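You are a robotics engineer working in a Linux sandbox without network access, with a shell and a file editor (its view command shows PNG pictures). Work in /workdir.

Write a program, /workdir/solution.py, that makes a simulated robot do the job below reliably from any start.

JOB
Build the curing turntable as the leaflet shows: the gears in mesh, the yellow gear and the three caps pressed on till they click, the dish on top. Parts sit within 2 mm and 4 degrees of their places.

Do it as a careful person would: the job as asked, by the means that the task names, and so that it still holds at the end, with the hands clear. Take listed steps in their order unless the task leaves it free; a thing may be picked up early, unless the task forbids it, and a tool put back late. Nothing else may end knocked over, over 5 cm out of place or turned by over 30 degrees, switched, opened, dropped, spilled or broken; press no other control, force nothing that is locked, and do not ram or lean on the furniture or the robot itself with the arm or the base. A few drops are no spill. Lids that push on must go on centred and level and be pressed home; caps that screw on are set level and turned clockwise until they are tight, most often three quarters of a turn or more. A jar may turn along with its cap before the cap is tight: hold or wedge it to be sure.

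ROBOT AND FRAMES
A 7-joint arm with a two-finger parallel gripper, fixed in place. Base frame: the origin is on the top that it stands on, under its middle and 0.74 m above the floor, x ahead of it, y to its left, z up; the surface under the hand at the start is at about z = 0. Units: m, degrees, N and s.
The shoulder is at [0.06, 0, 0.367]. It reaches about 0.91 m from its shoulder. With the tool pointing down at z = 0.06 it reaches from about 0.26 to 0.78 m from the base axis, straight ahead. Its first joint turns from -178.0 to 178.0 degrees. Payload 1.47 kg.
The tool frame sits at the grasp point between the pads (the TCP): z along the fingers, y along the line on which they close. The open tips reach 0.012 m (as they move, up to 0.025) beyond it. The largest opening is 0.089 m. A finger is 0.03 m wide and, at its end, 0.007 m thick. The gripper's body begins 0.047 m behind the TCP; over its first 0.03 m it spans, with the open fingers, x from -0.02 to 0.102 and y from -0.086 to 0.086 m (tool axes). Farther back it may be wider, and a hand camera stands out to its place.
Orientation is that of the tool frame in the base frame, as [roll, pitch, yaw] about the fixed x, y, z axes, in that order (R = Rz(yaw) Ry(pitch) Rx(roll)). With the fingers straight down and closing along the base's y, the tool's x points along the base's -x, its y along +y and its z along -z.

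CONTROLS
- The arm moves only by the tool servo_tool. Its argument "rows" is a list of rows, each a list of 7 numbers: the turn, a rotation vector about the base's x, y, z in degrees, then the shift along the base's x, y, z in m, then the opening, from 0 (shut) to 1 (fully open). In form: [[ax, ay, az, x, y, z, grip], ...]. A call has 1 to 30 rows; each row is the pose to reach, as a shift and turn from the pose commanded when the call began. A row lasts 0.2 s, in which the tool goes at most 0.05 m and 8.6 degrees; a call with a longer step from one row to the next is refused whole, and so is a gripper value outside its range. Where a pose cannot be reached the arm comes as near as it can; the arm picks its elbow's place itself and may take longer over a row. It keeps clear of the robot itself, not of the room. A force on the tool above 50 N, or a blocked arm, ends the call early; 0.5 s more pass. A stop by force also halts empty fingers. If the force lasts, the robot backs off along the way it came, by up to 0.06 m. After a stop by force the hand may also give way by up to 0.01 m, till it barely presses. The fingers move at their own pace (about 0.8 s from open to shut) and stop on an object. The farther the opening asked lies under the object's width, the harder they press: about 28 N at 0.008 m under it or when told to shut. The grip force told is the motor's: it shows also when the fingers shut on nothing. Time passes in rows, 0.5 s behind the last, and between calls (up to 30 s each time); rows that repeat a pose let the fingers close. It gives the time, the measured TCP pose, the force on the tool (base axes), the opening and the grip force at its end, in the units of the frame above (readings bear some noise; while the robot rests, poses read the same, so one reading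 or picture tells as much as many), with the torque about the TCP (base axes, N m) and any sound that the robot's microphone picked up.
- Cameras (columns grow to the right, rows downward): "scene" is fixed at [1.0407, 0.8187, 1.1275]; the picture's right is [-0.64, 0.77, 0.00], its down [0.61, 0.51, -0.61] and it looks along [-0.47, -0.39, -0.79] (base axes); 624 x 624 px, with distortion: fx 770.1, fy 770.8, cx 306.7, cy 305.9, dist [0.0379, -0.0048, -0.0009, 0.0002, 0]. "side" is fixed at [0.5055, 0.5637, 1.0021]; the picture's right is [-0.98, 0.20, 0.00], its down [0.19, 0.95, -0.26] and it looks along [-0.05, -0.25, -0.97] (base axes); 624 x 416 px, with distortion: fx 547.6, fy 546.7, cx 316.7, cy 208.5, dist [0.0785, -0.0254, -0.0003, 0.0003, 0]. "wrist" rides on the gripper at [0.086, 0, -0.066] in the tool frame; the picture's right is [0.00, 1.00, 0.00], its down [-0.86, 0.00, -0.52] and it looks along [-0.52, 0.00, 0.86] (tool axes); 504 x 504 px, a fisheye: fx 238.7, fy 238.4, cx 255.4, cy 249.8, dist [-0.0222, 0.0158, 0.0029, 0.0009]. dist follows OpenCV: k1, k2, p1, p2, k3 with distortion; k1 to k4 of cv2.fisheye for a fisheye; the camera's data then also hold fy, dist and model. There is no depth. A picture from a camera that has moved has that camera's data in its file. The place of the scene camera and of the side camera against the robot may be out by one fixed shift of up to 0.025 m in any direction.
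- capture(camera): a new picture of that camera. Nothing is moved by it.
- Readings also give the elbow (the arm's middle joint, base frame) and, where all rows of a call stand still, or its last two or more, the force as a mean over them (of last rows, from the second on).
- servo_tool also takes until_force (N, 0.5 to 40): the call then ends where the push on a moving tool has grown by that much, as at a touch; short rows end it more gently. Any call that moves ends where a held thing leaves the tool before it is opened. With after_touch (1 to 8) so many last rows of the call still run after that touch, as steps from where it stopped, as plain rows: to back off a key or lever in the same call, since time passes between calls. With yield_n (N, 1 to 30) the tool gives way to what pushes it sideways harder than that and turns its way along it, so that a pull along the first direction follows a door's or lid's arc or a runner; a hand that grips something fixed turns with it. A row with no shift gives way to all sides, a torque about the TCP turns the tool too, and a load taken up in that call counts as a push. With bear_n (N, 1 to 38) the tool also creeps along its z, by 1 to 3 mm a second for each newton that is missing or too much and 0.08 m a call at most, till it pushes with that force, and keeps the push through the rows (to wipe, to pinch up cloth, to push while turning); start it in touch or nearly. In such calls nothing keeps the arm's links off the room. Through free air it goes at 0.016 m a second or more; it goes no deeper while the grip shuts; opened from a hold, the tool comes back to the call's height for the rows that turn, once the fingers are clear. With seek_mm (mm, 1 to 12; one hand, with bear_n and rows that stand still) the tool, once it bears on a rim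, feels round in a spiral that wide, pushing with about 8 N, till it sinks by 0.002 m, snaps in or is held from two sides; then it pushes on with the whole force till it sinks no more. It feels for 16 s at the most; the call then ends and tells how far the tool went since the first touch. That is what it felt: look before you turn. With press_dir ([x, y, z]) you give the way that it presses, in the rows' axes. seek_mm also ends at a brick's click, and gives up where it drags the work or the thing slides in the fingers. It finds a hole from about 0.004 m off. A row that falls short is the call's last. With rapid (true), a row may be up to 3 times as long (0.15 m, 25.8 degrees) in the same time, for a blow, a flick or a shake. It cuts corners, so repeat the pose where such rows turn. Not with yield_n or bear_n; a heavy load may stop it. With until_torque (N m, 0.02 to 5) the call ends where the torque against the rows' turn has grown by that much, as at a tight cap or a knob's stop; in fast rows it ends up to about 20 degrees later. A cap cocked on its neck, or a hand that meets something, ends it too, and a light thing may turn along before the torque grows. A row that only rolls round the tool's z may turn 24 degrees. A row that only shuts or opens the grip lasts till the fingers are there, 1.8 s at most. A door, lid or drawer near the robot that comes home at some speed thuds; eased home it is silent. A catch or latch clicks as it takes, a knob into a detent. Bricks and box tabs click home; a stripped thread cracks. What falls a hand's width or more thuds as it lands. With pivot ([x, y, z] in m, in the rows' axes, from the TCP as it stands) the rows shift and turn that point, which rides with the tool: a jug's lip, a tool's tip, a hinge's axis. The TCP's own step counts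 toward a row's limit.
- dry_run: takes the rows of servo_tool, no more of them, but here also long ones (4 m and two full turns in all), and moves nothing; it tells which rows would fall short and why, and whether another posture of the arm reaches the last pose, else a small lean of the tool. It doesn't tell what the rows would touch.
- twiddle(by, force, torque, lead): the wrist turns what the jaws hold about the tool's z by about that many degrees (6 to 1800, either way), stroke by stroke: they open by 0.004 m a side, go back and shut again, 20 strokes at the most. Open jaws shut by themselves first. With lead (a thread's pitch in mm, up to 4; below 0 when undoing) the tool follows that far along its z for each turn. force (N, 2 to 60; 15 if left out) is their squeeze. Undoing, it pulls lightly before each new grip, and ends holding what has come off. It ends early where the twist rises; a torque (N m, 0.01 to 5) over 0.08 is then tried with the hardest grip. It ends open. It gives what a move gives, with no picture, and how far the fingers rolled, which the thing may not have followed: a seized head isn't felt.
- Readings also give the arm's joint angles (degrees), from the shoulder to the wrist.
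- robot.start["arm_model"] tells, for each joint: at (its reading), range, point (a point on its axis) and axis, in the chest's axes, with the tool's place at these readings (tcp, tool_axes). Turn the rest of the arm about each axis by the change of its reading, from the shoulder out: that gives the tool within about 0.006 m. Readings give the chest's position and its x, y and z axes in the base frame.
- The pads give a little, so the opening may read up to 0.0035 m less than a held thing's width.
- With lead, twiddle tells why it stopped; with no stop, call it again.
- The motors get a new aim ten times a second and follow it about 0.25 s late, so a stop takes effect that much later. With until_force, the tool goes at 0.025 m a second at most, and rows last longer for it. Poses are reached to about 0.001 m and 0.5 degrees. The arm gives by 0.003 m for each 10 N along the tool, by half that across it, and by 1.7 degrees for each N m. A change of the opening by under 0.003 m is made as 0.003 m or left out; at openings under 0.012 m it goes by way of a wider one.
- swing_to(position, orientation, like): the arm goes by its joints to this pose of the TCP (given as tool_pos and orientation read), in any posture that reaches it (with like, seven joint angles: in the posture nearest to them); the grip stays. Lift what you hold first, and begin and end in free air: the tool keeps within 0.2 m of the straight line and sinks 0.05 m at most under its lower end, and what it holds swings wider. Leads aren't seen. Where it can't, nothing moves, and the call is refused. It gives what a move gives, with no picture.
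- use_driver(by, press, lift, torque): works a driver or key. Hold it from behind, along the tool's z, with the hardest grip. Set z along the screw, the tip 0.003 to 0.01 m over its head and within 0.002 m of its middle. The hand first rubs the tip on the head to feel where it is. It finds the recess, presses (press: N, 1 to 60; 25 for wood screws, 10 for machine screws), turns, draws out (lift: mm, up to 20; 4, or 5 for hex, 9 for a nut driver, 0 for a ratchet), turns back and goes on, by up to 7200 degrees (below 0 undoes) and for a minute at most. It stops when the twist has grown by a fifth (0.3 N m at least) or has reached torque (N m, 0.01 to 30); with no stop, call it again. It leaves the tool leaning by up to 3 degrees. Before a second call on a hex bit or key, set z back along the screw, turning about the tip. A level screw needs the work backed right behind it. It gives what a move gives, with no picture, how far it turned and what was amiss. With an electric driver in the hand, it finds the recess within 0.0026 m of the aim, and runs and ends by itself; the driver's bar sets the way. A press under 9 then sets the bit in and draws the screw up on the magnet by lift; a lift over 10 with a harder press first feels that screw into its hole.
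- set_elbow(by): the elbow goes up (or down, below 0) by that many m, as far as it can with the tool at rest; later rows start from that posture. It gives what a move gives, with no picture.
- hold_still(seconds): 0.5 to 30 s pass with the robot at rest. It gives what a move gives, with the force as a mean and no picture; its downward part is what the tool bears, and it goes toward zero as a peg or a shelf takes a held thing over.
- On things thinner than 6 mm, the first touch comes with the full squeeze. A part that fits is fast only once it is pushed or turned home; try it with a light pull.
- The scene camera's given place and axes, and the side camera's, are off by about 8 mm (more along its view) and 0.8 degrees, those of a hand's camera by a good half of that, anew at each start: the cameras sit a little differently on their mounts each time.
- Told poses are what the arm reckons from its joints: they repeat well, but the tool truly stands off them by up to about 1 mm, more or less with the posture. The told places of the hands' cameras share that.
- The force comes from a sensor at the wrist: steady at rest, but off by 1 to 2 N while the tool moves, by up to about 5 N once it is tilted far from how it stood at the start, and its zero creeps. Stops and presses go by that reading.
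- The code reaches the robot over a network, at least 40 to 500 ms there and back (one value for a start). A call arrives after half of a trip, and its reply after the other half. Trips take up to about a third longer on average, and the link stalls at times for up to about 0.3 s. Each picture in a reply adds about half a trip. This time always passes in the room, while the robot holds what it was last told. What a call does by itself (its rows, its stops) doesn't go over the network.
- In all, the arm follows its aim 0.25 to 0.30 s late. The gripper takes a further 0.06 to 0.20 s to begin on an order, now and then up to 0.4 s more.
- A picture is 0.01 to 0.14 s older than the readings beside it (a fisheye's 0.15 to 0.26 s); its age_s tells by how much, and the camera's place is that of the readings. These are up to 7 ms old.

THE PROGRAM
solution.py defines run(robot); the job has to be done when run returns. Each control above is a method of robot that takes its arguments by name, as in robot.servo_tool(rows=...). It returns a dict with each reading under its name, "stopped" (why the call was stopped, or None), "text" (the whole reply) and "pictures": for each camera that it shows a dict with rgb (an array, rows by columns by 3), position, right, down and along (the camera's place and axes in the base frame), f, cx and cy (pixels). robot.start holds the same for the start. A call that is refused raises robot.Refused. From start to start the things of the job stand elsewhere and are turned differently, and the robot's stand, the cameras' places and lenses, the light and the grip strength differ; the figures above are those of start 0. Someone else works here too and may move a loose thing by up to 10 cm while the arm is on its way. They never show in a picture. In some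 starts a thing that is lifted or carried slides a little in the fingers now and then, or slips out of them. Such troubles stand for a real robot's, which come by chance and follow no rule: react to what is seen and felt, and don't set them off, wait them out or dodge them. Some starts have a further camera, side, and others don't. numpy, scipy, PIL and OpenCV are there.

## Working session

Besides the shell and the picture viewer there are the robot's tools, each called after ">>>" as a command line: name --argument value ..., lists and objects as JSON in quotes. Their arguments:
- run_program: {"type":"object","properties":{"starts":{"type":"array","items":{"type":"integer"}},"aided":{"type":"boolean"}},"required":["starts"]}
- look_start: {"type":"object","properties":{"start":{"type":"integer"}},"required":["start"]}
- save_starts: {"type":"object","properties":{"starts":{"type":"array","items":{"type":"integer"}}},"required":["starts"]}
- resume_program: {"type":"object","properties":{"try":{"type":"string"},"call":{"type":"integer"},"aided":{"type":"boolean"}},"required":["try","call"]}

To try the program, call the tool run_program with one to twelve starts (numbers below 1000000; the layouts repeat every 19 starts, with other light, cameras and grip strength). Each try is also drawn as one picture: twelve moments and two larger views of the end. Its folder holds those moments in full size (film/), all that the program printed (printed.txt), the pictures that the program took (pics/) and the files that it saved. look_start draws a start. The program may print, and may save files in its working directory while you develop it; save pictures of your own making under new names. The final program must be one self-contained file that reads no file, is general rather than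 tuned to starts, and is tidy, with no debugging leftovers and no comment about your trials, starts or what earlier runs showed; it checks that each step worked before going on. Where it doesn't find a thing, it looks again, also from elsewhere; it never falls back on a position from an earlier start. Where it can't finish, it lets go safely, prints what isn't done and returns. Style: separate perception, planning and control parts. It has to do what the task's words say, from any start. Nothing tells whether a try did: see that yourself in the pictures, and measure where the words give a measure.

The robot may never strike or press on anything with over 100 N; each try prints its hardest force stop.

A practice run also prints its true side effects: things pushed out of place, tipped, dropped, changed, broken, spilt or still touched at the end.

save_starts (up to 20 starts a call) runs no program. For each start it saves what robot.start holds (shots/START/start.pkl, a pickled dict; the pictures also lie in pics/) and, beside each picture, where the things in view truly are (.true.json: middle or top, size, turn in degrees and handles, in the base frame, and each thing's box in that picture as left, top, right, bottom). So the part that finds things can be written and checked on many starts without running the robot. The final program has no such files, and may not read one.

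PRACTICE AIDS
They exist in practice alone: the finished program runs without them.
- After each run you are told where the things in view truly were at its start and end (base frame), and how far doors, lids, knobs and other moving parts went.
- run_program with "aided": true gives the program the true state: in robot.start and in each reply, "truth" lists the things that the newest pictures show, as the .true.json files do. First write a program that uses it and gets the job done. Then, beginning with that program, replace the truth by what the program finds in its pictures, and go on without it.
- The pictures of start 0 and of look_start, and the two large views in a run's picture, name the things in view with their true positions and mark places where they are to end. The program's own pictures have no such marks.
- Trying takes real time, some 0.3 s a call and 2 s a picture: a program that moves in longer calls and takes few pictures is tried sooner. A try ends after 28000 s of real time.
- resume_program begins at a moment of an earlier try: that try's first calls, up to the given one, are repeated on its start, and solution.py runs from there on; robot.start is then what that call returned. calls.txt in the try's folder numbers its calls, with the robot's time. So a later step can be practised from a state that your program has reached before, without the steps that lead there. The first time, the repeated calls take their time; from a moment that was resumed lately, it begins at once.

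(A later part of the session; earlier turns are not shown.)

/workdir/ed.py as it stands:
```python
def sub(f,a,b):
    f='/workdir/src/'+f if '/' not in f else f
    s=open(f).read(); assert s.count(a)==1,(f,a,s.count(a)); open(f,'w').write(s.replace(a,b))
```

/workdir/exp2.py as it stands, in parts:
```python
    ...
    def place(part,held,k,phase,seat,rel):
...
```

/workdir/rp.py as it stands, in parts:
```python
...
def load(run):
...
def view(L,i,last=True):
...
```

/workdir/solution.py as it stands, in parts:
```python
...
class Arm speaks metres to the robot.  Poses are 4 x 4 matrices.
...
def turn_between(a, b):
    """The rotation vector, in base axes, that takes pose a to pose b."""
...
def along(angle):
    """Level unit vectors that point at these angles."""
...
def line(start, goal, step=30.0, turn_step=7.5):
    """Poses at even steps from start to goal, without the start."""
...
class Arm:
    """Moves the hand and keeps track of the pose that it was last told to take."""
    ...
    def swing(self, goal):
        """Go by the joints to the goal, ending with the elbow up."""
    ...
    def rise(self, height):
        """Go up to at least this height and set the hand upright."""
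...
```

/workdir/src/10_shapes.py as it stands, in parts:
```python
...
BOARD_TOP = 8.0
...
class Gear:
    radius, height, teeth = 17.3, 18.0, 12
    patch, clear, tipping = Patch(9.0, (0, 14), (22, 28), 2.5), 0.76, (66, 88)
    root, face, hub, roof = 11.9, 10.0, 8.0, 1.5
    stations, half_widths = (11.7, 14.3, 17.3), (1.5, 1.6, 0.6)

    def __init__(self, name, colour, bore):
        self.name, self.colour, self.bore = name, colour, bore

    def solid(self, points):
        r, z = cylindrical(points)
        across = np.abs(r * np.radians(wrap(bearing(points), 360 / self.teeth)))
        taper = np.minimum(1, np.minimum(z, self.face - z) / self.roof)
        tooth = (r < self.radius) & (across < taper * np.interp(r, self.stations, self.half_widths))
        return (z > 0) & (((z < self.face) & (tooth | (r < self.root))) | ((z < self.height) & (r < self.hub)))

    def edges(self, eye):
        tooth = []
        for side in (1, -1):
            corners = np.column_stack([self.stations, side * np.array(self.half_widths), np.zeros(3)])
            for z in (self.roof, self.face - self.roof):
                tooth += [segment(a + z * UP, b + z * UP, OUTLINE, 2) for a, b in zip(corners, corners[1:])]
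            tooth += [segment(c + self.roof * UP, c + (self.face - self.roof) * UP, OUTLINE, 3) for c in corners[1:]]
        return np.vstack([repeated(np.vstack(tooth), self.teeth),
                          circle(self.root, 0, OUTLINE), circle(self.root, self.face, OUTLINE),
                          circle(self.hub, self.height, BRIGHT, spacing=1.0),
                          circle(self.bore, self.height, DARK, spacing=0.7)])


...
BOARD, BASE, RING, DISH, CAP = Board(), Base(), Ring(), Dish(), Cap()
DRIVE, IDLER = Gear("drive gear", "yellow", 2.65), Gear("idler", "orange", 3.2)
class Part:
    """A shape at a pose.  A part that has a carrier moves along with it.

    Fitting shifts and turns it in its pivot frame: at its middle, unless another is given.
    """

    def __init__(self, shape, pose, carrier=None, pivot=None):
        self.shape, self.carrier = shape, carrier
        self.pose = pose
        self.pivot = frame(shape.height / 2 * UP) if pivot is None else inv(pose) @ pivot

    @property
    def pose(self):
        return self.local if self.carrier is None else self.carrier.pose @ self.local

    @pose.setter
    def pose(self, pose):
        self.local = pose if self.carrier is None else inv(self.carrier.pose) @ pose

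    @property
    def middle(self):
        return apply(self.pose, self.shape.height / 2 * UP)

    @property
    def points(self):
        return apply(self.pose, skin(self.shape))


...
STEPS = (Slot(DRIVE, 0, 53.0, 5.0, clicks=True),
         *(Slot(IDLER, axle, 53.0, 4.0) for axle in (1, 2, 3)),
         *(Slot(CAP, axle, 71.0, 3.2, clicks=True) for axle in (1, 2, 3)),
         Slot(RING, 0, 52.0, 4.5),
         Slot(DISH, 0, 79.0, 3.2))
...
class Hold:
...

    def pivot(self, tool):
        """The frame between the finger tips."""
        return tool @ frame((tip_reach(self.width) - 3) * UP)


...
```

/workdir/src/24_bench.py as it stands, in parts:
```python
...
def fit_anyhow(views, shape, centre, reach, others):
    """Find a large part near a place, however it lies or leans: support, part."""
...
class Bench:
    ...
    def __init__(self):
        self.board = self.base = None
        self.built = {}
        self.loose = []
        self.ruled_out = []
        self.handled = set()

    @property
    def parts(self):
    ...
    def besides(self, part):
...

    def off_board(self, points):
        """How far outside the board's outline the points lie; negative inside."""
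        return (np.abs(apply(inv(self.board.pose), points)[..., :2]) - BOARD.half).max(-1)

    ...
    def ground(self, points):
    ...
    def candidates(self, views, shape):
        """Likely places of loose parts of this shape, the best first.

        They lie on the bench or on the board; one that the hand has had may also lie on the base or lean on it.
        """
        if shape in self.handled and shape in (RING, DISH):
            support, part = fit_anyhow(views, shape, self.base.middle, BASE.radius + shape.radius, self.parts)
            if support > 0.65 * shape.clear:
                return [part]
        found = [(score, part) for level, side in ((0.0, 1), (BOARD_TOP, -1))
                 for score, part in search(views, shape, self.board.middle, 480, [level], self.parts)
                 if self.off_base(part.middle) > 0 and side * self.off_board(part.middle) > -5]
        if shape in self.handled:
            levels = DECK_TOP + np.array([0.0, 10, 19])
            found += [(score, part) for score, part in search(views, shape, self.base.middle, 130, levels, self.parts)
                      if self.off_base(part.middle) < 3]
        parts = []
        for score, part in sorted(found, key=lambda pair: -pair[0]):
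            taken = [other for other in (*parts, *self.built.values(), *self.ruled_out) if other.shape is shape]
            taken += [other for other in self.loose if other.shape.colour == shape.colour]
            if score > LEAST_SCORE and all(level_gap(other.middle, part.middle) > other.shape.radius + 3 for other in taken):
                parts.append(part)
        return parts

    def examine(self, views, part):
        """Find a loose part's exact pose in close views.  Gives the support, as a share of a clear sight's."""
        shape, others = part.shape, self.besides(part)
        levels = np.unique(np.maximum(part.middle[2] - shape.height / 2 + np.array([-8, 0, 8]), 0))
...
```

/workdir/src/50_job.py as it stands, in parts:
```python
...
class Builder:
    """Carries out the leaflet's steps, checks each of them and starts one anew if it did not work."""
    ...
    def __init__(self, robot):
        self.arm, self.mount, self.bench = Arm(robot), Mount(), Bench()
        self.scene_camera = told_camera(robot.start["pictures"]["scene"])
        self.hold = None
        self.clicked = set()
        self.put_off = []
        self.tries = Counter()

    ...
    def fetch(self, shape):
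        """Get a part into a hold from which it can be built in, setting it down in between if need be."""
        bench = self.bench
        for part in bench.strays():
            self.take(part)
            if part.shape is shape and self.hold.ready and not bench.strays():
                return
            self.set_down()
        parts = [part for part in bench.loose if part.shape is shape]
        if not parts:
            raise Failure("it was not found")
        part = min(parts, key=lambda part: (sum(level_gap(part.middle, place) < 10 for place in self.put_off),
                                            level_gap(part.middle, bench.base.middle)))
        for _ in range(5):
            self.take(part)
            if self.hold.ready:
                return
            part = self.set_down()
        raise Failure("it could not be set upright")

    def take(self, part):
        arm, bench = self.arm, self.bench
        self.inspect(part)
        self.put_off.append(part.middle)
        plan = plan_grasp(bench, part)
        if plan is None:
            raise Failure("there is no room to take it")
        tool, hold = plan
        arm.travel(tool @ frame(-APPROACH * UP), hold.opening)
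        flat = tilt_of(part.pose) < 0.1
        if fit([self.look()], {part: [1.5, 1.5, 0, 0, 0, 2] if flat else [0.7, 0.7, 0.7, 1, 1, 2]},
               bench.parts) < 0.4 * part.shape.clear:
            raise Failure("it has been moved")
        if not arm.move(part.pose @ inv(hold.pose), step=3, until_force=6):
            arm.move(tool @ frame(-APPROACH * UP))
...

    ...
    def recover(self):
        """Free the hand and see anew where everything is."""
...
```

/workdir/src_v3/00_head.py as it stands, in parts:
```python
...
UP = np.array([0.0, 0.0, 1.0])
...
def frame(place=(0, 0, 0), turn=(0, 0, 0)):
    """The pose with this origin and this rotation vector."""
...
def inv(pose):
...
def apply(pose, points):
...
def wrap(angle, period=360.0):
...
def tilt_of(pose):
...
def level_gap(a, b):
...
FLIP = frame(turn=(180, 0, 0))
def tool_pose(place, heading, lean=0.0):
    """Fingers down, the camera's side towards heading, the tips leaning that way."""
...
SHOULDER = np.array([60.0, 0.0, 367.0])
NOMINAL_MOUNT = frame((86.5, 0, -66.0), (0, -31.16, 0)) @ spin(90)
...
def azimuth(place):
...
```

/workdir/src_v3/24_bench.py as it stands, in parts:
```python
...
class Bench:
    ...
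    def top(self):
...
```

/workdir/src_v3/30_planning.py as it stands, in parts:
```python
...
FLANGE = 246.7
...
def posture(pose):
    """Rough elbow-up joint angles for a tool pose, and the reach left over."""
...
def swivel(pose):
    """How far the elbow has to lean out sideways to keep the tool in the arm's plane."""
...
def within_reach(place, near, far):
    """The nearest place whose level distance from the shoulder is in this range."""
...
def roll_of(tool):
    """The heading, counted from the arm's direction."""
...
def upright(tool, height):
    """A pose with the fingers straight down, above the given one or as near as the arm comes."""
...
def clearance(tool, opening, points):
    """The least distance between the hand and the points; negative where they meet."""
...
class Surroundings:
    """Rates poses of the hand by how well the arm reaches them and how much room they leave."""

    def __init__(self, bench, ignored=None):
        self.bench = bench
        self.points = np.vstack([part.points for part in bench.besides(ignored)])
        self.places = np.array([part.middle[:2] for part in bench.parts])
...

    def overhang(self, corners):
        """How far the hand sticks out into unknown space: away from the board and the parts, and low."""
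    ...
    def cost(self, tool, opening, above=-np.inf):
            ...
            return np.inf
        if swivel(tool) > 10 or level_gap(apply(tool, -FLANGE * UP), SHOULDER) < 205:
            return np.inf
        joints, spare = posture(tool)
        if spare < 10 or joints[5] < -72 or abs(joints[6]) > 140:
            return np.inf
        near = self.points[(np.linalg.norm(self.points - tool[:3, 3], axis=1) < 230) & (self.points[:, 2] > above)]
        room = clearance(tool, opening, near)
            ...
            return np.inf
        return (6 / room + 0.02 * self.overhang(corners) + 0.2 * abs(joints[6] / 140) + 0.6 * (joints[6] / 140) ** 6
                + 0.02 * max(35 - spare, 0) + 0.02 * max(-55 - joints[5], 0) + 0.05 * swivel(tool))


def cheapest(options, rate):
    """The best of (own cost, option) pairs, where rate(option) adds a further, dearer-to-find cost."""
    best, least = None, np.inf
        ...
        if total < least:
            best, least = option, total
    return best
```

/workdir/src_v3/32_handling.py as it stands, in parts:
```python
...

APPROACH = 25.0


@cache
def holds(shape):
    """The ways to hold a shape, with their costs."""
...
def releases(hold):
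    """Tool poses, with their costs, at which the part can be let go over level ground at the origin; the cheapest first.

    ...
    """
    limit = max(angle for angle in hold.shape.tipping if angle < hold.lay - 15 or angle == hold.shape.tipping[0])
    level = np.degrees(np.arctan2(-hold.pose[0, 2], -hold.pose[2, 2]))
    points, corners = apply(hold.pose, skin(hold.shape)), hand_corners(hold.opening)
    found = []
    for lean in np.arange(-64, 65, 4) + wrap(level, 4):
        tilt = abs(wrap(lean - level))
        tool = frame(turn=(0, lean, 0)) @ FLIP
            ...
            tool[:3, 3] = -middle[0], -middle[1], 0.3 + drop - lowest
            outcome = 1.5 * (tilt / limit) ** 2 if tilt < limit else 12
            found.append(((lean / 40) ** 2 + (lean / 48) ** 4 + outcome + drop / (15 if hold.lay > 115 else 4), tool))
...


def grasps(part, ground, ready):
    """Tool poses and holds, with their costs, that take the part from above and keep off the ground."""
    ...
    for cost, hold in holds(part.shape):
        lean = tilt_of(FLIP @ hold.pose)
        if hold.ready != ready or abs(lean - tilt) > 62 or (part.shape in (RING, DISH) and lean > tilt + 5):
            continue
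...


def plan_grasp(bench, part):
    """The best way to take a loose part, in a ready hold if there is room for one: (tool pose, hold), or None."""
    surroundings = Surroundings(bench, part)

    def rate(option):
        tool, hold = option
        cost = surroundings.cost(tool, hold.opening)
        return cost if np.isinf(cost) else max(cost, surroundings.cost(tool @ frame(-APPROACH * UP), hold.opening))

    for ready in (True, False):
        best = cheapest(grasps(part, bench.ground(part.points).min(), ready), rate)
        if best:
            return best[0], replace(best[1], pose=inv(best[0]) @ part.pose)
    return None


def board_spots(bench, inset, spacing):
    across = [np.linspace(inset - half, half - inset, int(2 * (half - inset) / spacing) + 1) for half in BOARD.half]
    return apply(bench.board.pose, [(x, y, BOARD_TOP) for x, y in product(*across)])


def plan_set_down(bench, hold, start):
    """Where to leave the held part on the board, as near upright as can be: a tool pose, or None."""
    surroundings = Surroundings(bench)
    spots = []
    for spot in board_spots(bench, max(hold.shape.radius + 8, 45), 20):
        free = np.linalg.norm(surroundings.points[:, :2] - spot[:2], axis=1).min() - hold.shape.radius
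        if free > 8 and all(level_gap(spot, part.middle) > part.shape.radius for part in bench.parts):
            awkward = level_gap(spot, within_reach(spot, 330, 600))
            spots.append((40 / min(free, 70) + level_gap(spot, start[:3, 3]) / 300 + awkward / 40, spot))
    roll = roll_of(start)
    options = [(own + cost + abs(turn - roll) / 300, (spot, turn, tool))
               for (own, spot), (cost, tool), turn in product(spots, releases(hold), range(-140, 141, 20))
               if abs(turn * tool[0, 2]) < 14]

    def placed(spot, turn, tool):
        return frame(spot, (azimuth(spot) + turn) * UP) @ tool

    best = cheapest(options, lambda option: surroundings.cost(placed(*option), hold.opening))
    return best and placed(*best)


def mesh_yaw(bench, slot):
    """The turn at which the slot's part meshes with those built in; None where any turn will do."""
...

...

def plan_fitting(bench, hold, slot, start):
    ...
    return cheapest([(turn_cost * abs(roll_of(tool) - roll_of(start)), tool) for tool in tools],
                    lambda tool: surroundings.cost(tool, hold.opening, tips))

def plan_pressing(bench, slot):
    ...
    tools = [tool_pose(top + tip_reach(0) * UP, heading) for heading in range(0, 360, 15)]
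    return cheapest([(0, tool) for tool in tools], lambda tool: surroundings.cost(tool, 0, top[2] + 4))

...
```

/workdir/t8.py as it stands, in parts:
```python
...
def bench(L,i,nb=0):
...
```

```bash
cd /workdir; python - <<'E'
from ed import sub
sub('24_bench.py','''        if shape in self.handled and shape in (RING, DISH):
            support, part = fit_anyhow(views, shape, self.base.middle, BASE.radius + shape.radius, self.parts)
            if support > 0.65 * shape.clear:
                return [part]
''','')
sub('24_bench.py','''        if shape in self.handled:
            levels''','''        if shape in self.handled and shape not in (RING, DISH):
            levels''')
sub('24_bench.py','''                parts.append(part)
        return parts
''','''                parts.append(part)
        if not parts and shape in self.handled and shape in (RING, DISH):
            support, part = fit_anyhow(views, shape, self.base.middle, BASE.radius + shape.radius, self.parts)
            return [part] if support > 0.65 * shape.clear else []
        return parts
''')
E
cat > t25.py <<'E'
from t8 import *
for sh in (DISH,RING):
    print(Counter((round(np.degrees(np.arctan2(-h.pose[0,2],-h.pose[2,2]))),round(c,1)) for c,h in holds(sh) if h.opening-h.width>10))
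L=load('016_start6'); B,_=bench(L,102); B.loose=[]; V=[view(L,k) for k in range(99,102)]
s,p=fit_anyhow(V,DISH,np.array([341,293,63.]),25,B.parts); B.loose=[p]
print(p.pose[:3,2], azimuth(p.middle))
S=Surroundings(B,p)
for ready in (True,False):
  for c,(tool,hold) in list(grasps(p,8.0,ready))[:14]:
    print(round(c,1),tool[:3,3],tool[:3,2],'sw',round(swivel(tool)),np.round(posture(tool)[0])[5:],round(level_gap(apply(tool,-FLANGE*UP),SHOULDER)),round(clearance(tool,hold.opening,S.points),1))
E
python t25.py
```

```text
Counter({(-40, 1.8): 2, (-30, 0.9): 2, (-30, 1.8): 2, (-20, 0.9): 2, (-20, 1.8): 2, (-10, 0.0): 2, (-10, 0.9): 2, (-10, 1.8): 2, (0, 0.0): 2, (0, 0.9): 2, (0, 1.8): 2, (10, 0.0): 2, (10, 0.9): 2, (10, 1.8): 2, (20, 0.9): 2, (20, 1.8): 2, (30, 0.9): 2, (30, 1.8): 2, (40, 1.8): 2})
Counter({(-10, 0.0): 2, (-10, 0.9): 2, (-10, 1.8): 2, (0, 0.0): 2, (0, 0.9): 2, (0, 1.8): 2, (10, 0.0): 2, (10, 0.9): 2, (10, 1.8): 2})
[-0.91 -0.15  0.39] 46.236027597648516
3.1 [333.68 236.66  88.33] [ 0.45  0.07 -0.89] sw 21 [ -23. -132.] 272 13.7
3.1 [330.3  233.94  79.36] [ 0.44  0.18 -0.88] sw 15 [ -36. -131.] 249 9.9
3.1 [336.6  240.98  96.82] [ 0.47 -0.04 -0.88] sw 26 [ -11. -135.] 297 11.8
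5.2 [333.68 236.66  88.33] [ 0.45  0.07 -0.89] sw 21 [ -23. -132.] 272 15.1
5.2 [330.3  233.94  79.36] [ 0.44  0.18 -0.88] sw 15 [ -36. -131.] 249 10.0
5.2 [336.6  240.98  96.82] [ 0.47 -0.04 -0.88] sw 26 [ -11. -135.] 297 13.2
2.2 [331.59 236.32  83.47] [ 0.6  0.1 -0.8] sw 34 [ -39. -123.] 246 13.7
2.2 [328.09 234.52  74.57] [ 0.59  0.18 -0.79] sw 33 [ -51. -119.] 226 9.9
2.2 [334.69 239.74  92.03] [ 0.61  0.01 -0.79] sw 37 [ -27. -128.] 267 11.0
4.3 [331.59 236.32  83.47] [ 0.6  0.1 -0.8] sw 34 [ -39. -123.] 246 14.6
4.3 [328.09 234.52  74.57] [ 0.59  0.18 -0.79] sw 33 [ -51. -119.] 226 10.1
4.3 [334.69 239.74  92.03] [ 0.61  0.01 -0.79] sw 37 [ -27. -128.] 267 12.5
3.1 [329.8  236.03  85.86] [ 0.6  0.1 -0.8] sw 34 [ -38. -123.] 245 13.9
3.1 [326.34 233.97  76.94] [ 0.59  0.18 -0.79] sw 33 [ -50. -118.] 225 12.9
```

```bash
cd /workdir; python - <<'E'
from ed import sub
sub('30_planning.py','''    def __init__(self, bench, ignored=None):
        self.bench = bench
''','''    def __init__(self, bench, ignored=None, most_swivel=10):
        self.bench, self.most_swivel = bench, most_swivel
''')
sub('30_planning.py','if swivel(tool) > 10 or','if swivel(tool) > self.most_swivel or')
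sub('32_handling.py','''    surroundings = Surroundings(bench, part)

    def rate(option):''','''    def rate(option):''')
sub('32_handling.py','''    for ready in (True, False):
''','''    for ready, most_swivel in ((True, 10), (False, 10), (False, 30)):
        surroundings = Surroundings(bench, part, most_swivel)
''')
E
python t24.py 016_start6:99; python t11.py 016_start2 016_start6 | cut -c1-200
cat > res.py <<'E'
"""python res.py RUN LOGINDEX -> state.py (dev extra that restores the bench and goes on with recover)"""
import sys,pickle,glob,numpy as np
out={}
for a in sys.argv[1:]:
    r,i=a.split(':'); L=pickle.load(open(f'runs/{r}/log.pkl','rb')); e=L[int(i)]
    print(r,'picture call',e['call'])
    out=dict(mount=e['mount'].tolist(),board=e['board'].tolist(),parts=[(n,p.tolist()) for n,p in e['parts']],built=e['built'])
open('state.py','w').write('''

_S = %r
_binit3 = Builder.__init__
def _binit4(b, r):
    r.start.setdefault('pictures', {})
    r.start['pictures'].setdefault('scene', dict(position=[1, 1, 1], right=[1, 0, 0], down=[0, 1, 0], along=[0, 0, 1]))
    _binit3(b, r)
    sh = {s.name: s for s in (BASE, RING, DISH, CAP, DRIVE, IDLER)}
    P = [Part(sh[n], np.array(p)) for n, p in _S['parts']]
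    b.mount.pose = np.array(_S['mount']); B = b.bench; B.board = Part(BOARD, np.array(_S['board'])); B.base = P[0]
    for k, p in zip(_S['built'], P[1:]): B.built[STEPS[k]] = Part(p.shape, p.pose, B.base)
    b.clicked = {s for s in B.built if s.clicks}; B.handled = {s.shape for s in STEPS[:len(B.built) + 1]}
    b.arm.opening = 0
Builder.__init__ = _binit4
Builder.find_base = lambda b: None
_survey = Builder.survey
def _survey2(b, views=()):
    return _survey(b, views) if views else b.recover()
Builder.survey = _survey2
''' % out)
E
python res.py 016_start6:99; grep -n "servo_tool\|capture\|swing" runs/016_start6/calls.txt | sed -n 1,3p | cut -c1-150; grep -B3 -A8 "INJECT dish" runs/016_start6/trace.txt | cut -c1-130
```

```text
016_start6 1.11 dish [340.67 293.55  63.05] yaw -80.0 tilt 67.2 [([341.0, 292.0, 62.0], 67)] 7.6
   close 1.13 dish [340.65 293.04  63.26] yaw -78.9 tilt 67.1 1.8
    False [330.22 234.48  79.32] -38 28 [  9.96 -54.54  38.51] -> (array([255.41, 284.36,  64.02]), 9, 20, 'part tilt', 20) [0.62 5.8 ]
lying cap [ 351.04 -669.8    38.22] -24 11 [-13.48   0.    22.48] -> (array([ 341.28, -532.06,   38.35]), -20, 1, 'part tilt', 96, np.float64(38.0)) [0.72 2.7 ]
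inv cap [ 351.97 -658.34   38.16] 6 40 [-7.46  0.   18.75] -> (array([ 329.  , -520.53,   38.69]), 0, 24, 'part tilt', 116, np.float64(79.0)) [0.31 2.49]
inv idler [ 354.22 -660.4    41.1 ] -9 10 [ 0.87 -0.   15.49] -> (array([ 320.02, -523.6 ,   42.66]), 0, 2, 'part tilt', 172, np.float64(31.0)) [5.38 3.84]
inv idler41 [ 352.86 -660.7    42.8 ] -32 7 [-3.21 -0.   16.58] -> (array([ 339.75, -541.63,   43.7 ]), -20, 0, 'part tilt', 140, np.float64(38.0)) [0.86 4.56]
lying cap [581.63 339.11  36.23] -123 10 [-13.42   0.    23.92] -> (array([474.2 , 174.02,  37.73]), 0, 48, 'part tilt', 32, np.float64(-70.0)) [0.72 1.06]
inv cap [578.02 348.89  38.62] -4 35 [-7.85 -0.   18.46] -> (array([526.87, 309.24,  38.91]), 0, 29, 'part tilt', 116, np.float64(83.0)) [0.46 2.62]
inv idler [581.63 350.98  41.42] -34 0 [ 0.    0.   15.42] -> (array([531.37, 337.05,  41.71]), -20, 0, 'part tilt', 180, np.float64(34.0)) [1.77 2.48]
inv idler41 [581.63 350.41  42.68] -124 9 [-3.83  0.   17.2 ] -> (array([447.51, 171.7 ,  39.13]), 0, 46, 'part tilt', 84, np.float64(-71.0)) [1.51 0.85]
016_start6 picture call 496
1:1 1.1 s servo_tool
2:2 4.0 s swing_to
3:3 5.1 s servo_tool
  > insert  dish@0
    > hover  dish@0
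      < plan_fitting [372.5 344.1 123.5] h48 l1
      INJECT dish 0.831774163725405 [372.87 284.62 117.56]
      ! hover Failure('it slipped out of the fingers')
    ! insert Failure('it slipped out of the fingers')
  ! install Failure('it slipped out of the fingers')
> recover 
  > free_hand 
  > locate_base 
      < fit (v99, v100, v101) base[412.5 305.8  46.5] y5.9 t0.0 0.72
    < track_base (v99, v100, v101) base[412.5 305.8  46.5] y5.9 t0.0 True
```

```bash
cd /workdir; python - <<'E'
from ed import sub
sub('32_handling.py','within_reach(spot, 330, 600)','within_reach(spot, 380, 480)')
E
cat > t26.py <<'E'
from t8 import *
for r in sys.argv[1:]:
    L=load(r); B,_=bench(L,11); old=[q for q in B.loose if q.shape is IDLER][0]; B.loose.remove(old)
    B.loose=[q for q in B.loose if q.shape is not DRIVE]
    for sh,c in ((IDLER,B.loose[-1].middle+[0,0,0]),(IDLER,old.middle),(CAP,old.middle)):
        keep=list(B.loose); B.loose=[q for q in keep if level_gap(q.middle,c)>5]
        tilt=180; o=[]
        for k in range(4):
            pose=frame(turn=(0,0,37))@frame(turn=(tilt,0,0)); p=Part(sh,pose); pts=p.points
            p=Part(sh,frame([c[0]-p.middle[0],c[1]-p.middle[1],B.ground(c)-pts[:,2].min()])@pose)
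            B.loose.append(p); g=plan_grasp(B,p); B.loose.remove(p)
            if not g: o.append('NONE'); break
            tool,hold=g; goal=plan_set_down(B,hold,tool)
            if goal is None: o.append('NOSPOT'); break
            t=tilt_of(goal@hold.pose); c=Part(sh,goal@hold.pose).middle
            o.append(f"{tilt}: g{180-tilt_of(tool):.0f} r{180-tilt_of(goal):.0f} ->{t:.0f} R{level_gap(c,SHOULDER):.0f}")
            if t<sh.tipping[0]: break
            tilt=90 if t<sh.tipping[1] else 180
        print(r,sh.name,o,flush=True); B.loose=keep
E
(python t26.py 016_start2 016_start6 & python t26.py 016_start10 016_start16; wait)
```

```text
016_start10 idler ['180: g50 r46 ->84 R461', '90: g14 r32 ->48 R474']
016_start10 idler ['180: g40 r0 ->140 R474', '180: g40 r0 ->140 R474', '180: g40 r0 ->140 R474', '180: g40 r0 ->140 R474']
016_start10 cap ['180: g30 r34 ->116 R461', '90: g10 r48 ->32 R505']
016_start2 idler ['180: g50 r2 ->132 R428', '180: g40 r0 ->140 R428', '180: g40 r0 ->140 R428', '180: g40 r0 ->140 R428']
016_start16 idler ['180: g0 r0 ->180 R475', '180: g40 r0 ->140 R475', '180: g40 r0 ->140 R475', '180: g40 r0 ->140 R475']
016_start16 idler ['180: g40 r0 ->140 R475', '180: g30 r2 ->152 R475', '180: g30 r2 ->152 R475', '180: g30 r2 ->152 R475']
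016_start2 idler ['180: g40 r0 ->140 R428', '180: g40 r0 ->140 R428', '180: g40 r0 ->140 R428', '180: g40 r0 ->140 R428']
016_start2 cap ['180: g25 r39 ->116 R412', '90: g10 r48 ->32 R469']
016_start16 cap ['180: g30 r34 ->116 R503', '90: g10 r4 ->84 R486', '90: g10 r4 ->84 R486', '90: g10 r4 ->84 R486']
016_start6 idler ['180: g0 r0 ->180 R443', '180: g0 r0 ->180 R443', '180: g0 r0 ->180 R443', '180: g0 r0 ->180 R443']
016_start6 idler ['180: g40 r0 ->140 R403', '180: g40 r0 ->140 R403', '180: g40 r0 ->140 R403', '180: g40 r0 ->140 R403']
016_start6 cap ['180: g40 r24 ->116 R377', '90: g10 r48 ->32 R461']
```

```bash
cd /workdir; python - <<'E'
import pickle,glob
s=pickle.load(open(sorted(glob.glob('shots/*/start.pkl'))[0],'rb'))
m=s['arm_model']; print({k:(v if k!='joints' else [j['range'] for j in v]) for k,v in m.items()} if isinstance(m,dict) else m)
E
grep -h "ELBOW" runs/01[1-6]_*/trace.txt | grep -v " #1 " | sed 's/F \[.*ELBOW/ELBOW/' | sort -t'W' -k2 | awk '{print}' | sed 's/^ *//' | awk 'NR%12==0' | cut -c1-150 | head -24
cat > t27.py <<'E'
from t8 import *
for lean in (-50,-40,40,48,56,64):
    print(lean,[(R,round(posture(t)[0][5]),round(posture(t)[1]),round(level_gap(apply(t,-FLANGE*UP),SHOULDER))) for R in (330,380,430,480,530,580,630) for t in [tool_pose((60+R,0,40),0,lean)]])
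E
python t27.py
```

```text
{'at': [38.74, -6.83, 5.4, 131.47, 0.85, 55.25, -136.33], 'range': [[-175.0, 175.0], [-116.0, 118.0], [-175.0, 175.0], [-3.0, 181.0], [-175.0, 175.0], [-95.0, 178.0], [-175.0, 175.0]], 'point': [[0.06, 0.0, 0.0], [0.06, 0.0, 0.0], [0.0328, -0.0218, 0.291], [0.0702, 0.0145, 0.2972], [0.3052, 0.2402, 0.1661], [0.3052, 0.2402, 0.1661], [0.3602, 0.2928, 0.0692]], 'axis': [[0.0, 0.0, 1.0], [-0.6258, 0.78, 0.0], [-0.0928, -0.0744, 0.9929], [-0.6959, 0.7181, -0.0112], [0.595, 0.5678, -0.5689], [-0.6898, 0.724, 0.0011], [0.0003, 0.0018, -1.0]], 'slides': [False, False, False, False, False, False, False], 'tcp': [0.3603, 0.293, -0.0806], 'tool_axes': [[-1.0, 0.0011, -0.0003], [0.001, 1.0, 0.0018], [0.0003, 0.0018, -1.0]]}
#1385 3103.9 [ 348.6 -341.3   65.7] ELBOW -103 [-81.3, 45.6, 31.6, 105.2, -16.6, 62.4, 27.4]
#393 816.3 [ 348.1 -341.7   65.9] ELBOW -45 [-63.7, 41.3, 11.8, 104.6, -0.6, 61.8, 16.5]
#247 505.6 [ 343.9 -327.2   56.7] ELBOW -46 [-65.7, 34.5, 14.5, 119.1, -4.4, 44.5, 20.0]
#1038 2284.0 [ 348.7 -341.6   64.9] ELBOW -47 [-64.3, 41.6, 12.5, 104.4, -1.0, 62.0, 16.5]
#249 510.1 [ 344.1 -327.3   45. ] ELBOW -48 [-65.2, 36.3, 14.0, 118.6, -4.7, 43.2, 20.1]
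#50 93.5 [ 361.6 -408.6   45.9] ELBOW -49 [-70.1, 38.6, 15.3, 116.4, -17.2, 28.8, 51.0]
#501 1064.6 [ 344.4 -331.    43.4] ELBOW -50 [-64.4, 42.9, 12.7, 106.9, -1.7, 57.9, 17.1]
#1697 3807.2 [ 343.5 -327.9   44.8] ELBOW -51 [-66.5, 36.6, 15.2, 118.5, -6.2, 43.5, 21.1]
#1695 3804.3 [ 343.4 -327.8   44.8] ELBOW -52 [-66.5, 36.6, 15.2, 118.5, -6.2, 43.5, 21.1]
#1127 2490.9 [ 344.5 -331.    42.8] ELBOW -55 [-65.6, 43.9, 13.9, 105.7, -2.3, 59.4, 17.3]
#899 1997.6 [ 344.8 -330.3   43.3] ELBOW -56 [-65.7, 43.2, 14.1, 106.7, -2.4, 58.2, 17.5]
#1316 2935.8 [ 344.6 -330.4   42.5] ELBOW -57 [-66.4, 43.4, 14.9, 106.8, -3.4, 58.1, 18.1]
#1781 4010.5 [ 344.4 -330.6   55.1] ELBOW -57 [-67.1, 41.7, 15.5, 107.3, -3.1, 59.2, 18.1]
#1446 3244.7 [ 344.5 -330.9   55.3] ELBOW -58 [-67.2, 41.7, 15.8, 107.3, -3.7, 59.3, 18.7]
#2049 4639.9 [ 344.9 -330.6   55. ] ELBOW -59 [-67.4, 41.8, 16.1, 107.3, -3.9, 59.1, 18.8]
#588 1271.4 [ 344.6 -330.4   42.5] ELBOW -62 [-67.9, 43.9, 16.5, 106.4, -4.7, 58.6, 19.1]
#1650 3703.0 [ 344.2 -331.2   43.4] ELBOW -64 [-68.4, 43.9, 17.0, 106.4, -5.1, 58.7, 19.4]
#720 1591.2 [ 344.2 -330.1   54.8] ELBOW -64 [-69.1, 42.1, 17.8, 107.4, -5.1, 59.3, 19.6]
#1982 4475.4 [ 344.4 -330.7   54.2] ELBOW -67 [-70.1, 42.2, 18.8, 107.7, -6.1, 58.7, 20.4]
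#409 857.5 [ 343.8 -330.3   55.2] ELBOW -68 [-70.3, 42.6, 19.0, 107.0, -6.0, 59.8, 20.2]
#881 1950.1 [ 345.  -330.5   42.5] ELBOW -70 [-70.2, 44.2, 19.0, 106.7, -6.9, 58.3, 20.7]
#926 2051.2 [ 348.7 -341.5   64.6] ELBOW -72 [-72.1, 43.3, 21.2, 104.2, -7.7, 62.4, 20.9]
#1604 3598.5 [ 344.2 -330.9   43. ] ELBOW -75 [-71.6, 44.6, 20.4, 106.5, -8.0, 58.7, 21.5]
#1150 2547.4 [ 348.5 -340.9   64.9] ELBOW -75 [-73.0, 43.1, 22.3, 104.8, -8.8, 61.8, 22.2]
-50 [(330, 76, 166, 519), (380, 83, 117, 569), (430, 92, 68, 619), (480, 104, 19, 669), (530, 115, -30, 719), (580, 116, -80, 769), (630, 117, -129, 819)]
-40 [(330, 63, 209, 489), (380, 70, 160, 539), (430, 77, 111, 589), (480, 85, 62, 639), (530, 99, 12, 689), (580, 107, -37, 739), (630, 108, -87, 789)]
40 [(330, -79, 430, 171), (380, -68, 401, 221), (430, -59, 365, 271), (480, -50, 326, 321), (530, -43, 284, 371), (580, -35, 240, 421), (630, -28, 195, 471)]
48 [(330, -94, 410, 147), (380, -83, 386, 197), (430, -73, 356, 247), (480, -64, 320, 297), (530, -56, 281, 347), (580, -48, 240, 397), (630, -41, 197, 447)]
56 [(330, -106, 384, 125), (380, -96, 364, 175), (430, -86, 337, 225), (480, -77, 306, 275), (530, -68, 270, 325), (580, -60, 231, 375), (630, -53, 190, 425)]
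64 [(330, -116, 352, 108), (380, -106, 336, 158), (430, -97, 313, 208), (480, -88, 284, 258), (530, -79, 251, 308), (580, -71, 215, 358), (630, -63, 177, 408)]
```

```bash
cd /workdir; cat > exp6.py <<'E'

def run(robot):
    arm = Arm(robot)
    az = azimuth(arm.pose[:3, 3])
    arm.rise(300)
    for R in (400, 450):
        p = SHOULDER * [1, 1, 0] + R * along(az) + 300 * UP
        arm.swing(tool_pose(p, az))
        for z in (40,):
            for lean in (44, 48, 52, 56, 60, 64):
                goal = tool_pose(p - (300 - z) * UP, az, lean)
                rows = [[*map(float, turn_between(arm.aim, q)), *map(float, (q[:3, 3] - arm.aim[:3, 3]) / 1000), 0.5] for q in line(arm.aim, goal, 30, 7)]
                r = robot.dry_run(rows=rows)
                print(R, lean, round(posture(goal)[0][5]), r['text'].replace('\n', ' ')[:170])
E
cat src/[0-9]*.py exp6.py > solution.py
```

```text
(no output)
```

>>> run_program --starts '[2]' --aided true

```text
start 2: the program ran to its end; ended at 9 s after 14 calls; force stops 0; side effects: none; picture: runs/017_start2/film.png
truly, at the start (base frame, m): turntable base middle [0.224, -0.435, 0.047], turned -75.0 degrees; orange idler gear middle [0.383, -0.289, 0.017], turned 24.0 degrees; orange idler gear middle [0.405, -0.086, 0.009], turned -114.0 degrees; orange idler gear middle [0.395, -0.192, 0.017], turned 8.0 degrees; blue ring gear middle [0.23, -0.585, 0.025], turned 90.0 degrees; white drip dish middle [0.23, -0.235, 0.02], turned 90.0 degrees; yellow drive gear middle [0.392, -0.395, 0.017], turned 145.0 degrees; white axle cap middle [0.331, -0.424, 0.014], turned 67.0 degrees; white axle cap middle [0.384, -0.477, 0.014], turned 109.0 degrees; white axle cap middle [0.355, -0.662,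 0.014], turned 90.0 degrees; turntable kit board middle [0.27, -0.41, 0.004], turned 90.0 degrees
truly, at the end (base frame, m): turntable base middle [0.224, -0.435, 0.047], turned -75.0 degrees; orange idler gear middle [0.383, -0.289, 0.017], turned 24.0 degrees; orange idler gear middle [0.405, -0.086, 0.009], turned -114.0 degrees; orange idler gear middle [0.395, -0.192, 0.017], turned 8.0 degrees; blue ring gear middle [0.23, -0.585, 0.025], turned 90.0 degrees; white drip dish middle [0.23, -0.235, 0.02], turned 90.0 degrees; yellow drive gear middle [0.392, -0.395, 0.017], turned 145.0 degrees; white axle cap middle [0.331, -0.424, 0.014], turned 67.0 degrees; white axle cap middle [0.384, -0.477, 0.014], turned 109.0 degrees; white axle cap middle [0.355, -0.662, 0.014], turned 90.0 degrees; turntable kit board middle [0.27, -0.41, 0.004], turned 90.0 degrees; turntable leaflet middle [0.013, -0.537, 0.133], turned 89.0 degrees
400 44 -72 every row is in reach
400 48 -79 every row is in reach
400 52 -85 every row is in reach
400 56 -92 would fall short: row 9 (row 9: the arm would meet the robot's body; short by 0.013 m and 3.0 degrees; another posture of the arm reaches the last pose)
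400 60 -97 would fall short: row 9 (row 9: the arm would meet the robot's body; short by 0.022 m and 5.0 degrees; another posture of the arm reaches the last pose)
400 64 -102 would fall short: row 9, 10 (row 9: the arm would meet the robot's body; short by 0.003 m and 1.0 degrees; another posture of the arm reaches the last pose)
450 44 -62 every row is in reach
450 48 -69 every row is in reach
450 52 -76 every row is in reach
450 56 -82 every row is in reach
450 60 -88 every row is in reach
450 64 -93 every row is in reach
```

```bash
cd /workdir; python - <<'E'
from ed import sub
sub('30_planning.py','joints[5] < -72','joints[5] < -86')
sub('30_planning.py','''        near = self.points[''','''        overhang = self.overhang(corners)
        if overhang > 50 and tilt_of(FLIP @ tool) > 35 and joints[5] < 0:
            return np.inf
        near = self.points[''')
sub('30_planning.py','0.02 * self.overhang(corners) +','0.02 * overhang +')
sub('30_planning.py','''    """The best of (own cost, option) pairs, where rate(option) adds a further, dearer-to-find cost."""''',
'''    """The best of (own cost, option) pairs, where rate(option) adds a further, dearer-to-find cost: cost, option."""''')
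sub('30_planning.py','''            best, least = option, total
    return best''','''            best, least = option, total
    return least, best''')
sub('32_handling.py','''APPROACH = 25.0
''','''APPROACH = 25.0
FUTILE = 12.0
''')
sub('32_handling.py','if tilt < limit else 12','if tilt < limit else FUTILE')
s=open('src/32_handling.py').read()
a=s.index('def plan_grasp'); b=s.index('def mesh_yaw')
s=s[:a]+'''def plan_grasp(bench, part):
    """The best way to take a loose part, in a ready hold if there is room for one: (tool pose, hold), or None."""
    sequels = {}

    def rate(option):
        tool, hold = option
        cost = surroundings.cost(tool, hold.opening)
        if np.isfinite(cost):
            cost = max(cost, surroundings.cost(tool @ frame(-APPROACH * UP), hold.opening))
        if np.isinf(cost) or hold.ready:
            return cost
        kind = hold.width, round(hold.lean)
        if kind not in sequels:
            sequels[kind] = rate_set_downs(bench, hold, tool, part)[0] - releases(hold)[0][0]
        return cost + sequels[kind]

    for ready, most_swivel in ((True, 10), (False, 10), (False, 30)):
        surroundings = Surroundings(bench, part, most_swivel)
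        best = cheapest(grasps(part, bench.ground(part.points).min(), ready), rate)[1]
        if best:
            return best[0], replace(best[1], pose=inv(best[0]) @ part.pose)
    return None


def board_spots(bench, inset, spacing):
    across = [np.linspace(inset - half, half - inset, int(2 * (half - inset) / spacing) + 1) for half in BOARD.half]
    return apply(bench.board.pose, [(x, y, BOARD_TOP) for x, y in product(*across)])


def rate_set_downs(bench, hold, start, ignored=None):
    """The best tool pose at which to leave the held part on the board, as near upright as can be: cost, pose.

    If it can't be turned there, it goes to another spot at least.
    """
    surroundings = Surroundings(bench, ignored)
    spots = []
    for spot in board_spots(bench, max(hold.shape.radius + 8, 45), 20):
        free = np.linalg.norm(surroundings.points[:, :2] - spot[:2], axis=1).min() - hold.shape.radius
        if free > 8 and all(level_gap(spot, part.middle) > part.shape.radius for part in bench.besides(ignored)):
            way, awkward = level_gap(spot, start[:3, 3]), level_gap(spot, within_reach(spot, 400, 480))
            spots.append((40 / min(free, 70) + way / 300 + awkward / 80, way, spot))
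    roll = roll_of(start)
    options = [(own + cost + abs(turn - roll) / 300, (spot, turn, tool))
               for (own, way, spot), (cost, tool), turn in product(spots, releases(hold), range(-140, 141, 20))
               if abs(turn * tool[0, 2]) < 14 and (cost < FUTILE or way > 60)]

    def placed(spot, turn, tool):
        return frame(spot, (azimuth(spot) + turn) * UP) @ tool

    cost, best = cheapest(options, lambda option: surroundings.cost(placed(*option), hold.opening))
    return cost, best and placed(*best)


def plan_set_down(bench, hold, start):
    return rate_set_downs(bench, hold, start)[1]


'''+s[b:]
open('src/32_handling.py','w').write(s)
sub('32_handling.py','''lambda tool: surroundings.cost(tool, hold.opening, tips))''','''lambda tool: surroundings.cost(tool, hold.opening, tips))[1]''')
sub('32_handling.py','''surroundings.cost(tool, 0, top[2] + 4))''','''surroundings.cost(tool, 0, top[2] + 4))[1]''')
sub('32_handling.py','''    level = np.degrees(np.arctan2(-hold.pose[0, 2], -hold.pose[2, 2]))
''','')
sub('32_handling.py','wrap(level, 4)','wrap(hold.lean, 4)')
sub('32_handling.py','wrap(lean - level)','wrap(lean - hold.lean)')
sub('32_handling.py','''        lean = tilt_of(FLIP @ hold.pose)
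''','''        lean = abs(hold.lean)
''')
sub('10_shapes.py','''    def pivot(self, tool):''','''    @property
    def lean(self):
        """The lean of the tool at which the part is upright."""
        return float(np.degrees(np.arctan2(-self.pose[0, 2], -self.pose[2, 2])))

    def pivot(self, tool):''')
E
sed -i 's/print(r,sh.name,o,flush=True)/print(r,sh.name,o,round(time.time()-t0),flush=True)/; s/tilt=180; o=\[\]/tilt=180; o=[]; t0=time.time()/' t26.py
(python t26.py 016_start2 016_start6 & python t26.py 016_start10 016_start16; wait)
```

```text
016_start2 idler ['180: g50 r2 ->132 R428', '180: g50 r46 ->84 R412', '90: g20 r18 ->52 R428'] 33
016_start10 idler ['180: g50 r46 ->84 R461', '90: g14 r32 ->48 R474'] 36
016_start2 idler ['180: g40 r56 ->84 R469', '90: g10 r32 ->48 R469'] 95
016_start2 cap ['180: g30 r34 ->116 R412', '90: g30 r28 ->32 R412'] 30
016_start10 idler ['180: g0 r0 ->180 R318', '180: g20 r0 ->160 R474', '180: g0 r0 ->180 R431', '180: g0 r0 ->180 R474'] 288
016_start6 idler ['180: g0 r0 ->180 R443', '180: g0 r0 ->180 R388', '180: g0 r0 ->180 R443', '180: g0 r0 ->180 R388'] 189
016_start10 cap ['180: g30 r34 ->116 R461', '90: g15 r43 ->32 R489'] 62
016_start16 idler ['180: g0 r0 ->180 R475', '180: g0 r0 ->180 R409', '180: g0 r0 ->180 R475', '180: g0 r0 ->180 R409'] 165
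Still running in the background as job /tmp/bash_jobs.1000/0e905bd341b5 (pid 5828).
```

```bash
cd /workdir; cat /tmp/bash_jobs.1000/0e905bd341b5/stdout; cat /tmp/bash_jobs.1000/0e905bd341b5/rc 2>/dev/null; pgrep -af t26
```

```text
016_start2 idler ['180: g50 r2 ->132 R428', '180: g50 r46 ->84 R412', '90: g20 r18 ->52 R428'] 33
016_start10 idler ['180: g50 r46 ->84 R461', '90: g14 r32 ->48 R474'] 36
016_start2 idler ['180: g40 r56 ->84 R469', '90: g10 r32 ->48 R469'] 95
016_start2 cap ['180: g30 r34 ->116 R412', '90: g30 r28 ->32 R412'] 30
016_start10 idler ['180: g0 r0 ->180 R318', '180: g20 r0 ->160 R474', '180: g0 r0 ->180 R431', '180: g0 r0 ->180 R474'] 288
016_start6 idler ['180: g0 r0 ->180 R443', '180: g0 r0 ->180 R388', '180: g0 r0 ->180 R443', '180: g0 r0 ->180 R388'] 189
016_start10 cap ['180: g30 r34 ->116 R461', '90: g15 r43 ->32 R489'] 62
016_start16 idler ['180: g0 r0 ->180 R475', '180: g0 r0 ->180 R409', '180: g0 r0 ->180 R475', '180: g0 r0 ->180 R409'] 165
016_start6 idler ['180: g0 r0 ->180 R393', '180: g0 r0 ->180 R406', '180: g0 r0 ->180 R461', '180: g0 r0 ->180 R406'] 276
016_start6 cap ['180: g45 r19 ->116 R403', '90: g10 r48 ->32 R403'] 58
016_start16 idler ['180: g0 r0 ->180 R315', '180: g0 r0 ->180 R409', '180: g0 r0 ->180 R475', '180: g0 r0 ->180 R409'] 228
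016_start16 cap ['180: g30 r34 ->116 R503', '90: g30 r28 ->32 R525'] 50
0
```

```bash
cd /workdir; python - <<'E'
from ed import sub
sub('10_shapes.py','0.76, (66, 88)','0.76, (66, 93)')
E
sed -i 's/,(CAP,old.middle)):/):/' t26.py
(timeout 560 python t26.py 016_start6 015_start14 & timeout 560 python t26.py 016_start16 016_start10; wait)
```

```text
016_start16 idler ['180: g0 r0 ->180 R475', '180: g40 r48 ->92 R629', '90: g0 r26 ->64 R503'] 62
016_start6 idler ['180: g50 r38 ->92 R403', '90: g0 r30 ->60 R403'] 76
016_start6 idler ['180: g40 r48 ->92 R411', '90: g0 r30 ->60 R403'] 30
015_start14 idler ['180: g20 r0 ->160 R410', '180: g40 r48 ->92 R425', '90: g10 r24 ->56 R411'] 53
015_start14 idler ['180: g40 r48 ->92 R425', '90: g10 r24 ->56 R411'] 20
016_start16 idler ['180: g0 r0 ->180 R315', '180: g0 r0 ->180 R409', '180: g0 r0 ->180 R475', '180: g0 r0 ->180 R409'] 223
016_start10 idler ['180: g50 r38 ->92 R461', '90: g14 r32 ->48 R474'] 27
```

```bash
cd /workdir; python - <<'E'
from ed import sub
sub('24_bench.py','''        self.handled = set()
''','''        self.handled = set()
        self.visited = []
''')
sub('24_bench.py','''    def off_board(self, points):''','''    def visits(self, place, reach):
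        """How often the hand has tried to take a part near this place."""
        return sum(level_gap(place, other) < reach for other in self.visited)

    def off_board(self, points):''')
sub('32_handling.py','''            way, awkward = level_gap(spot, start[:3, 3]), level_gap(spot, within_reach(spot, 400, 480))
            spots.append((40 / min(free, 70) + way / 300 + awkward / 80, way, spot))
''','''            way, awkward = level_gap(spot, start[:3, 3]), level_gap(spot, within_reach(spot, 400, 480))
            spots.append((40 / min(free, 70) + way / 300 + awkward / 80, bench.visits(spot, 40), spot))
''')
sub('32_handling.py','''    options = [(own + cost + abs(turn - roll) / 300, (spot, turn, tool))
               for (own, way, spot), (cost, tool), turn in product(spots, releases(hold), range(-140, 141, 20))
               if abs(turn * tool[0, 2]) < 14 and (cost < FUTILE or way > 60)]
''','''    options = [(own + cost + visits * (cost >= FUTILE) + abs(turn - roll) / 300, (spot, turn, tool))
               for (own, visits, spot), (cost, tool), turn in product(spots, releases(hold), range(-140, 141, 20))
               if abs(turn * tool[0, 2]) < 14]
''')
sub('32_handling.py',"If it can't be turned there, it goes to another spot at least.","If it can't be turned, it goes to a fresh spot at least.")
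sub('50_job.py','''        self.put_off = []
''','')
sub('50_job.py','''        part = min(parts, key=lambda part: (sum(level_gap(part.middle, place) < 10 for place in self.put_off),
                                            level_gap(part.middle, bench.base.middle)))
''','''        part = min(parts, key=lambda part: (bench.visits(part.middle, 10), level_gap(part.middle, bench.base.middle)))
''')
sub('50_job.py','self.put_off.append(part.middle)','bench.visited.append(part.middle)')
sub('/workdir/res.py','''    out=dict(mount''','''    out[tuple(np.round(e['pic']['position'],4).tolist())]=dict(mount''')
sub('/workdir/res.py','_S = %r','_SS = %r')
sub('/workdir/res.py','''    _binit3(b, r)
''','''    _binit3(b, r)
    _S = _SS[min(_SS, key=lambda k: np.linalg.norm(np.array(k) * 1000 - apply(b.arm.pose, NOMINAL_MOUNT[:3, 3])))]
''')
E
python res.py 016_start6:99 016_start2:38 016_start10:19; sed -n '496p' runs/016_start6/calls.txt; ./mk.sh state.py
```

```text
016_start6 picture call 496
016_start2 picture call 169
016_start10 picture call 77
496 896.8 s capture
```

>>> resume_program --try "016_start6" --call 495 --aided true

```text
start 6: the program ran to its end; ended at 1127 s after 117 calls; force stops 0; side effects: none; picture: runs/018_start6/film.png
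truly, at the start (base frame, m): turntable base middle [0.413, 0.304, 0.047], turned 6.0 degrees; orange idler gear middle [0.31, 0.363, 0.017], turned 178.0 degrees; orange idler gear middle [0.214, 0.404, 0.017], turned 42.0 degrees; orange idler gear middle [0.147, 0.404, 0.017], turned 176.0 degrees; blue ring gear middle [0.59, 0.223, 0.025], turned 178.0 degrees; white drip dish middle [0.24, 0.235, 0.02], turned 178.0 degrees; yellow drive gear middle [0.488, 0.408, 0.015], turned 25.0 degrees; white axle cap middle [0.579, 0.348, 0.014], turned 178.0 degrees; white axle cap middle [0.625, 0.347, 0.014], turned 178.0 degrees; white axle cap middle [0.748, 0.399, 0.006], turned -46.0 degrees
truly, at the end (base frame, m): turntable base middle [0.413, 0.305, 0.047], turned 6.0 degrees; orange idler gear middle [0.411, 0.335, 0.07], turned 93.0 degrees; orange idler gear middle [0.389, 0.287, 0.07], turned 69.0 degrees; orange idler gear middle [0.441, 0.292, 0.07], turned -175.0 degrees; blue ring gear middle [0.415, 0.305, 0.077], turned 171.0 degrees; white drip dish middle [0.414, 0.305, 0.099], turned -168.0 degrees; yellow drive gear middle [0.413, 0.305, 0.07], turned 140.0 degrees; white axle cap middle [0.41, 0.335, 0.084], turned -174.0 degrees; white axle cap middle [0.389, 0.287, 0.084], turned -171.0 degrees; white axle cap middle [0.441, 0.292, 0.084], turned -40.0 degrees; turntable kit board middle [0.417, 0.269, 0.004], turned 178.0 degrees; turntable leaflet middle [0.599, -0.013, 0.133], turned -179.0 degrees
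dish: the fingers met something beside it
The turntable is built.
pictures 29 calls 117 cpu 45 elbow 201
```

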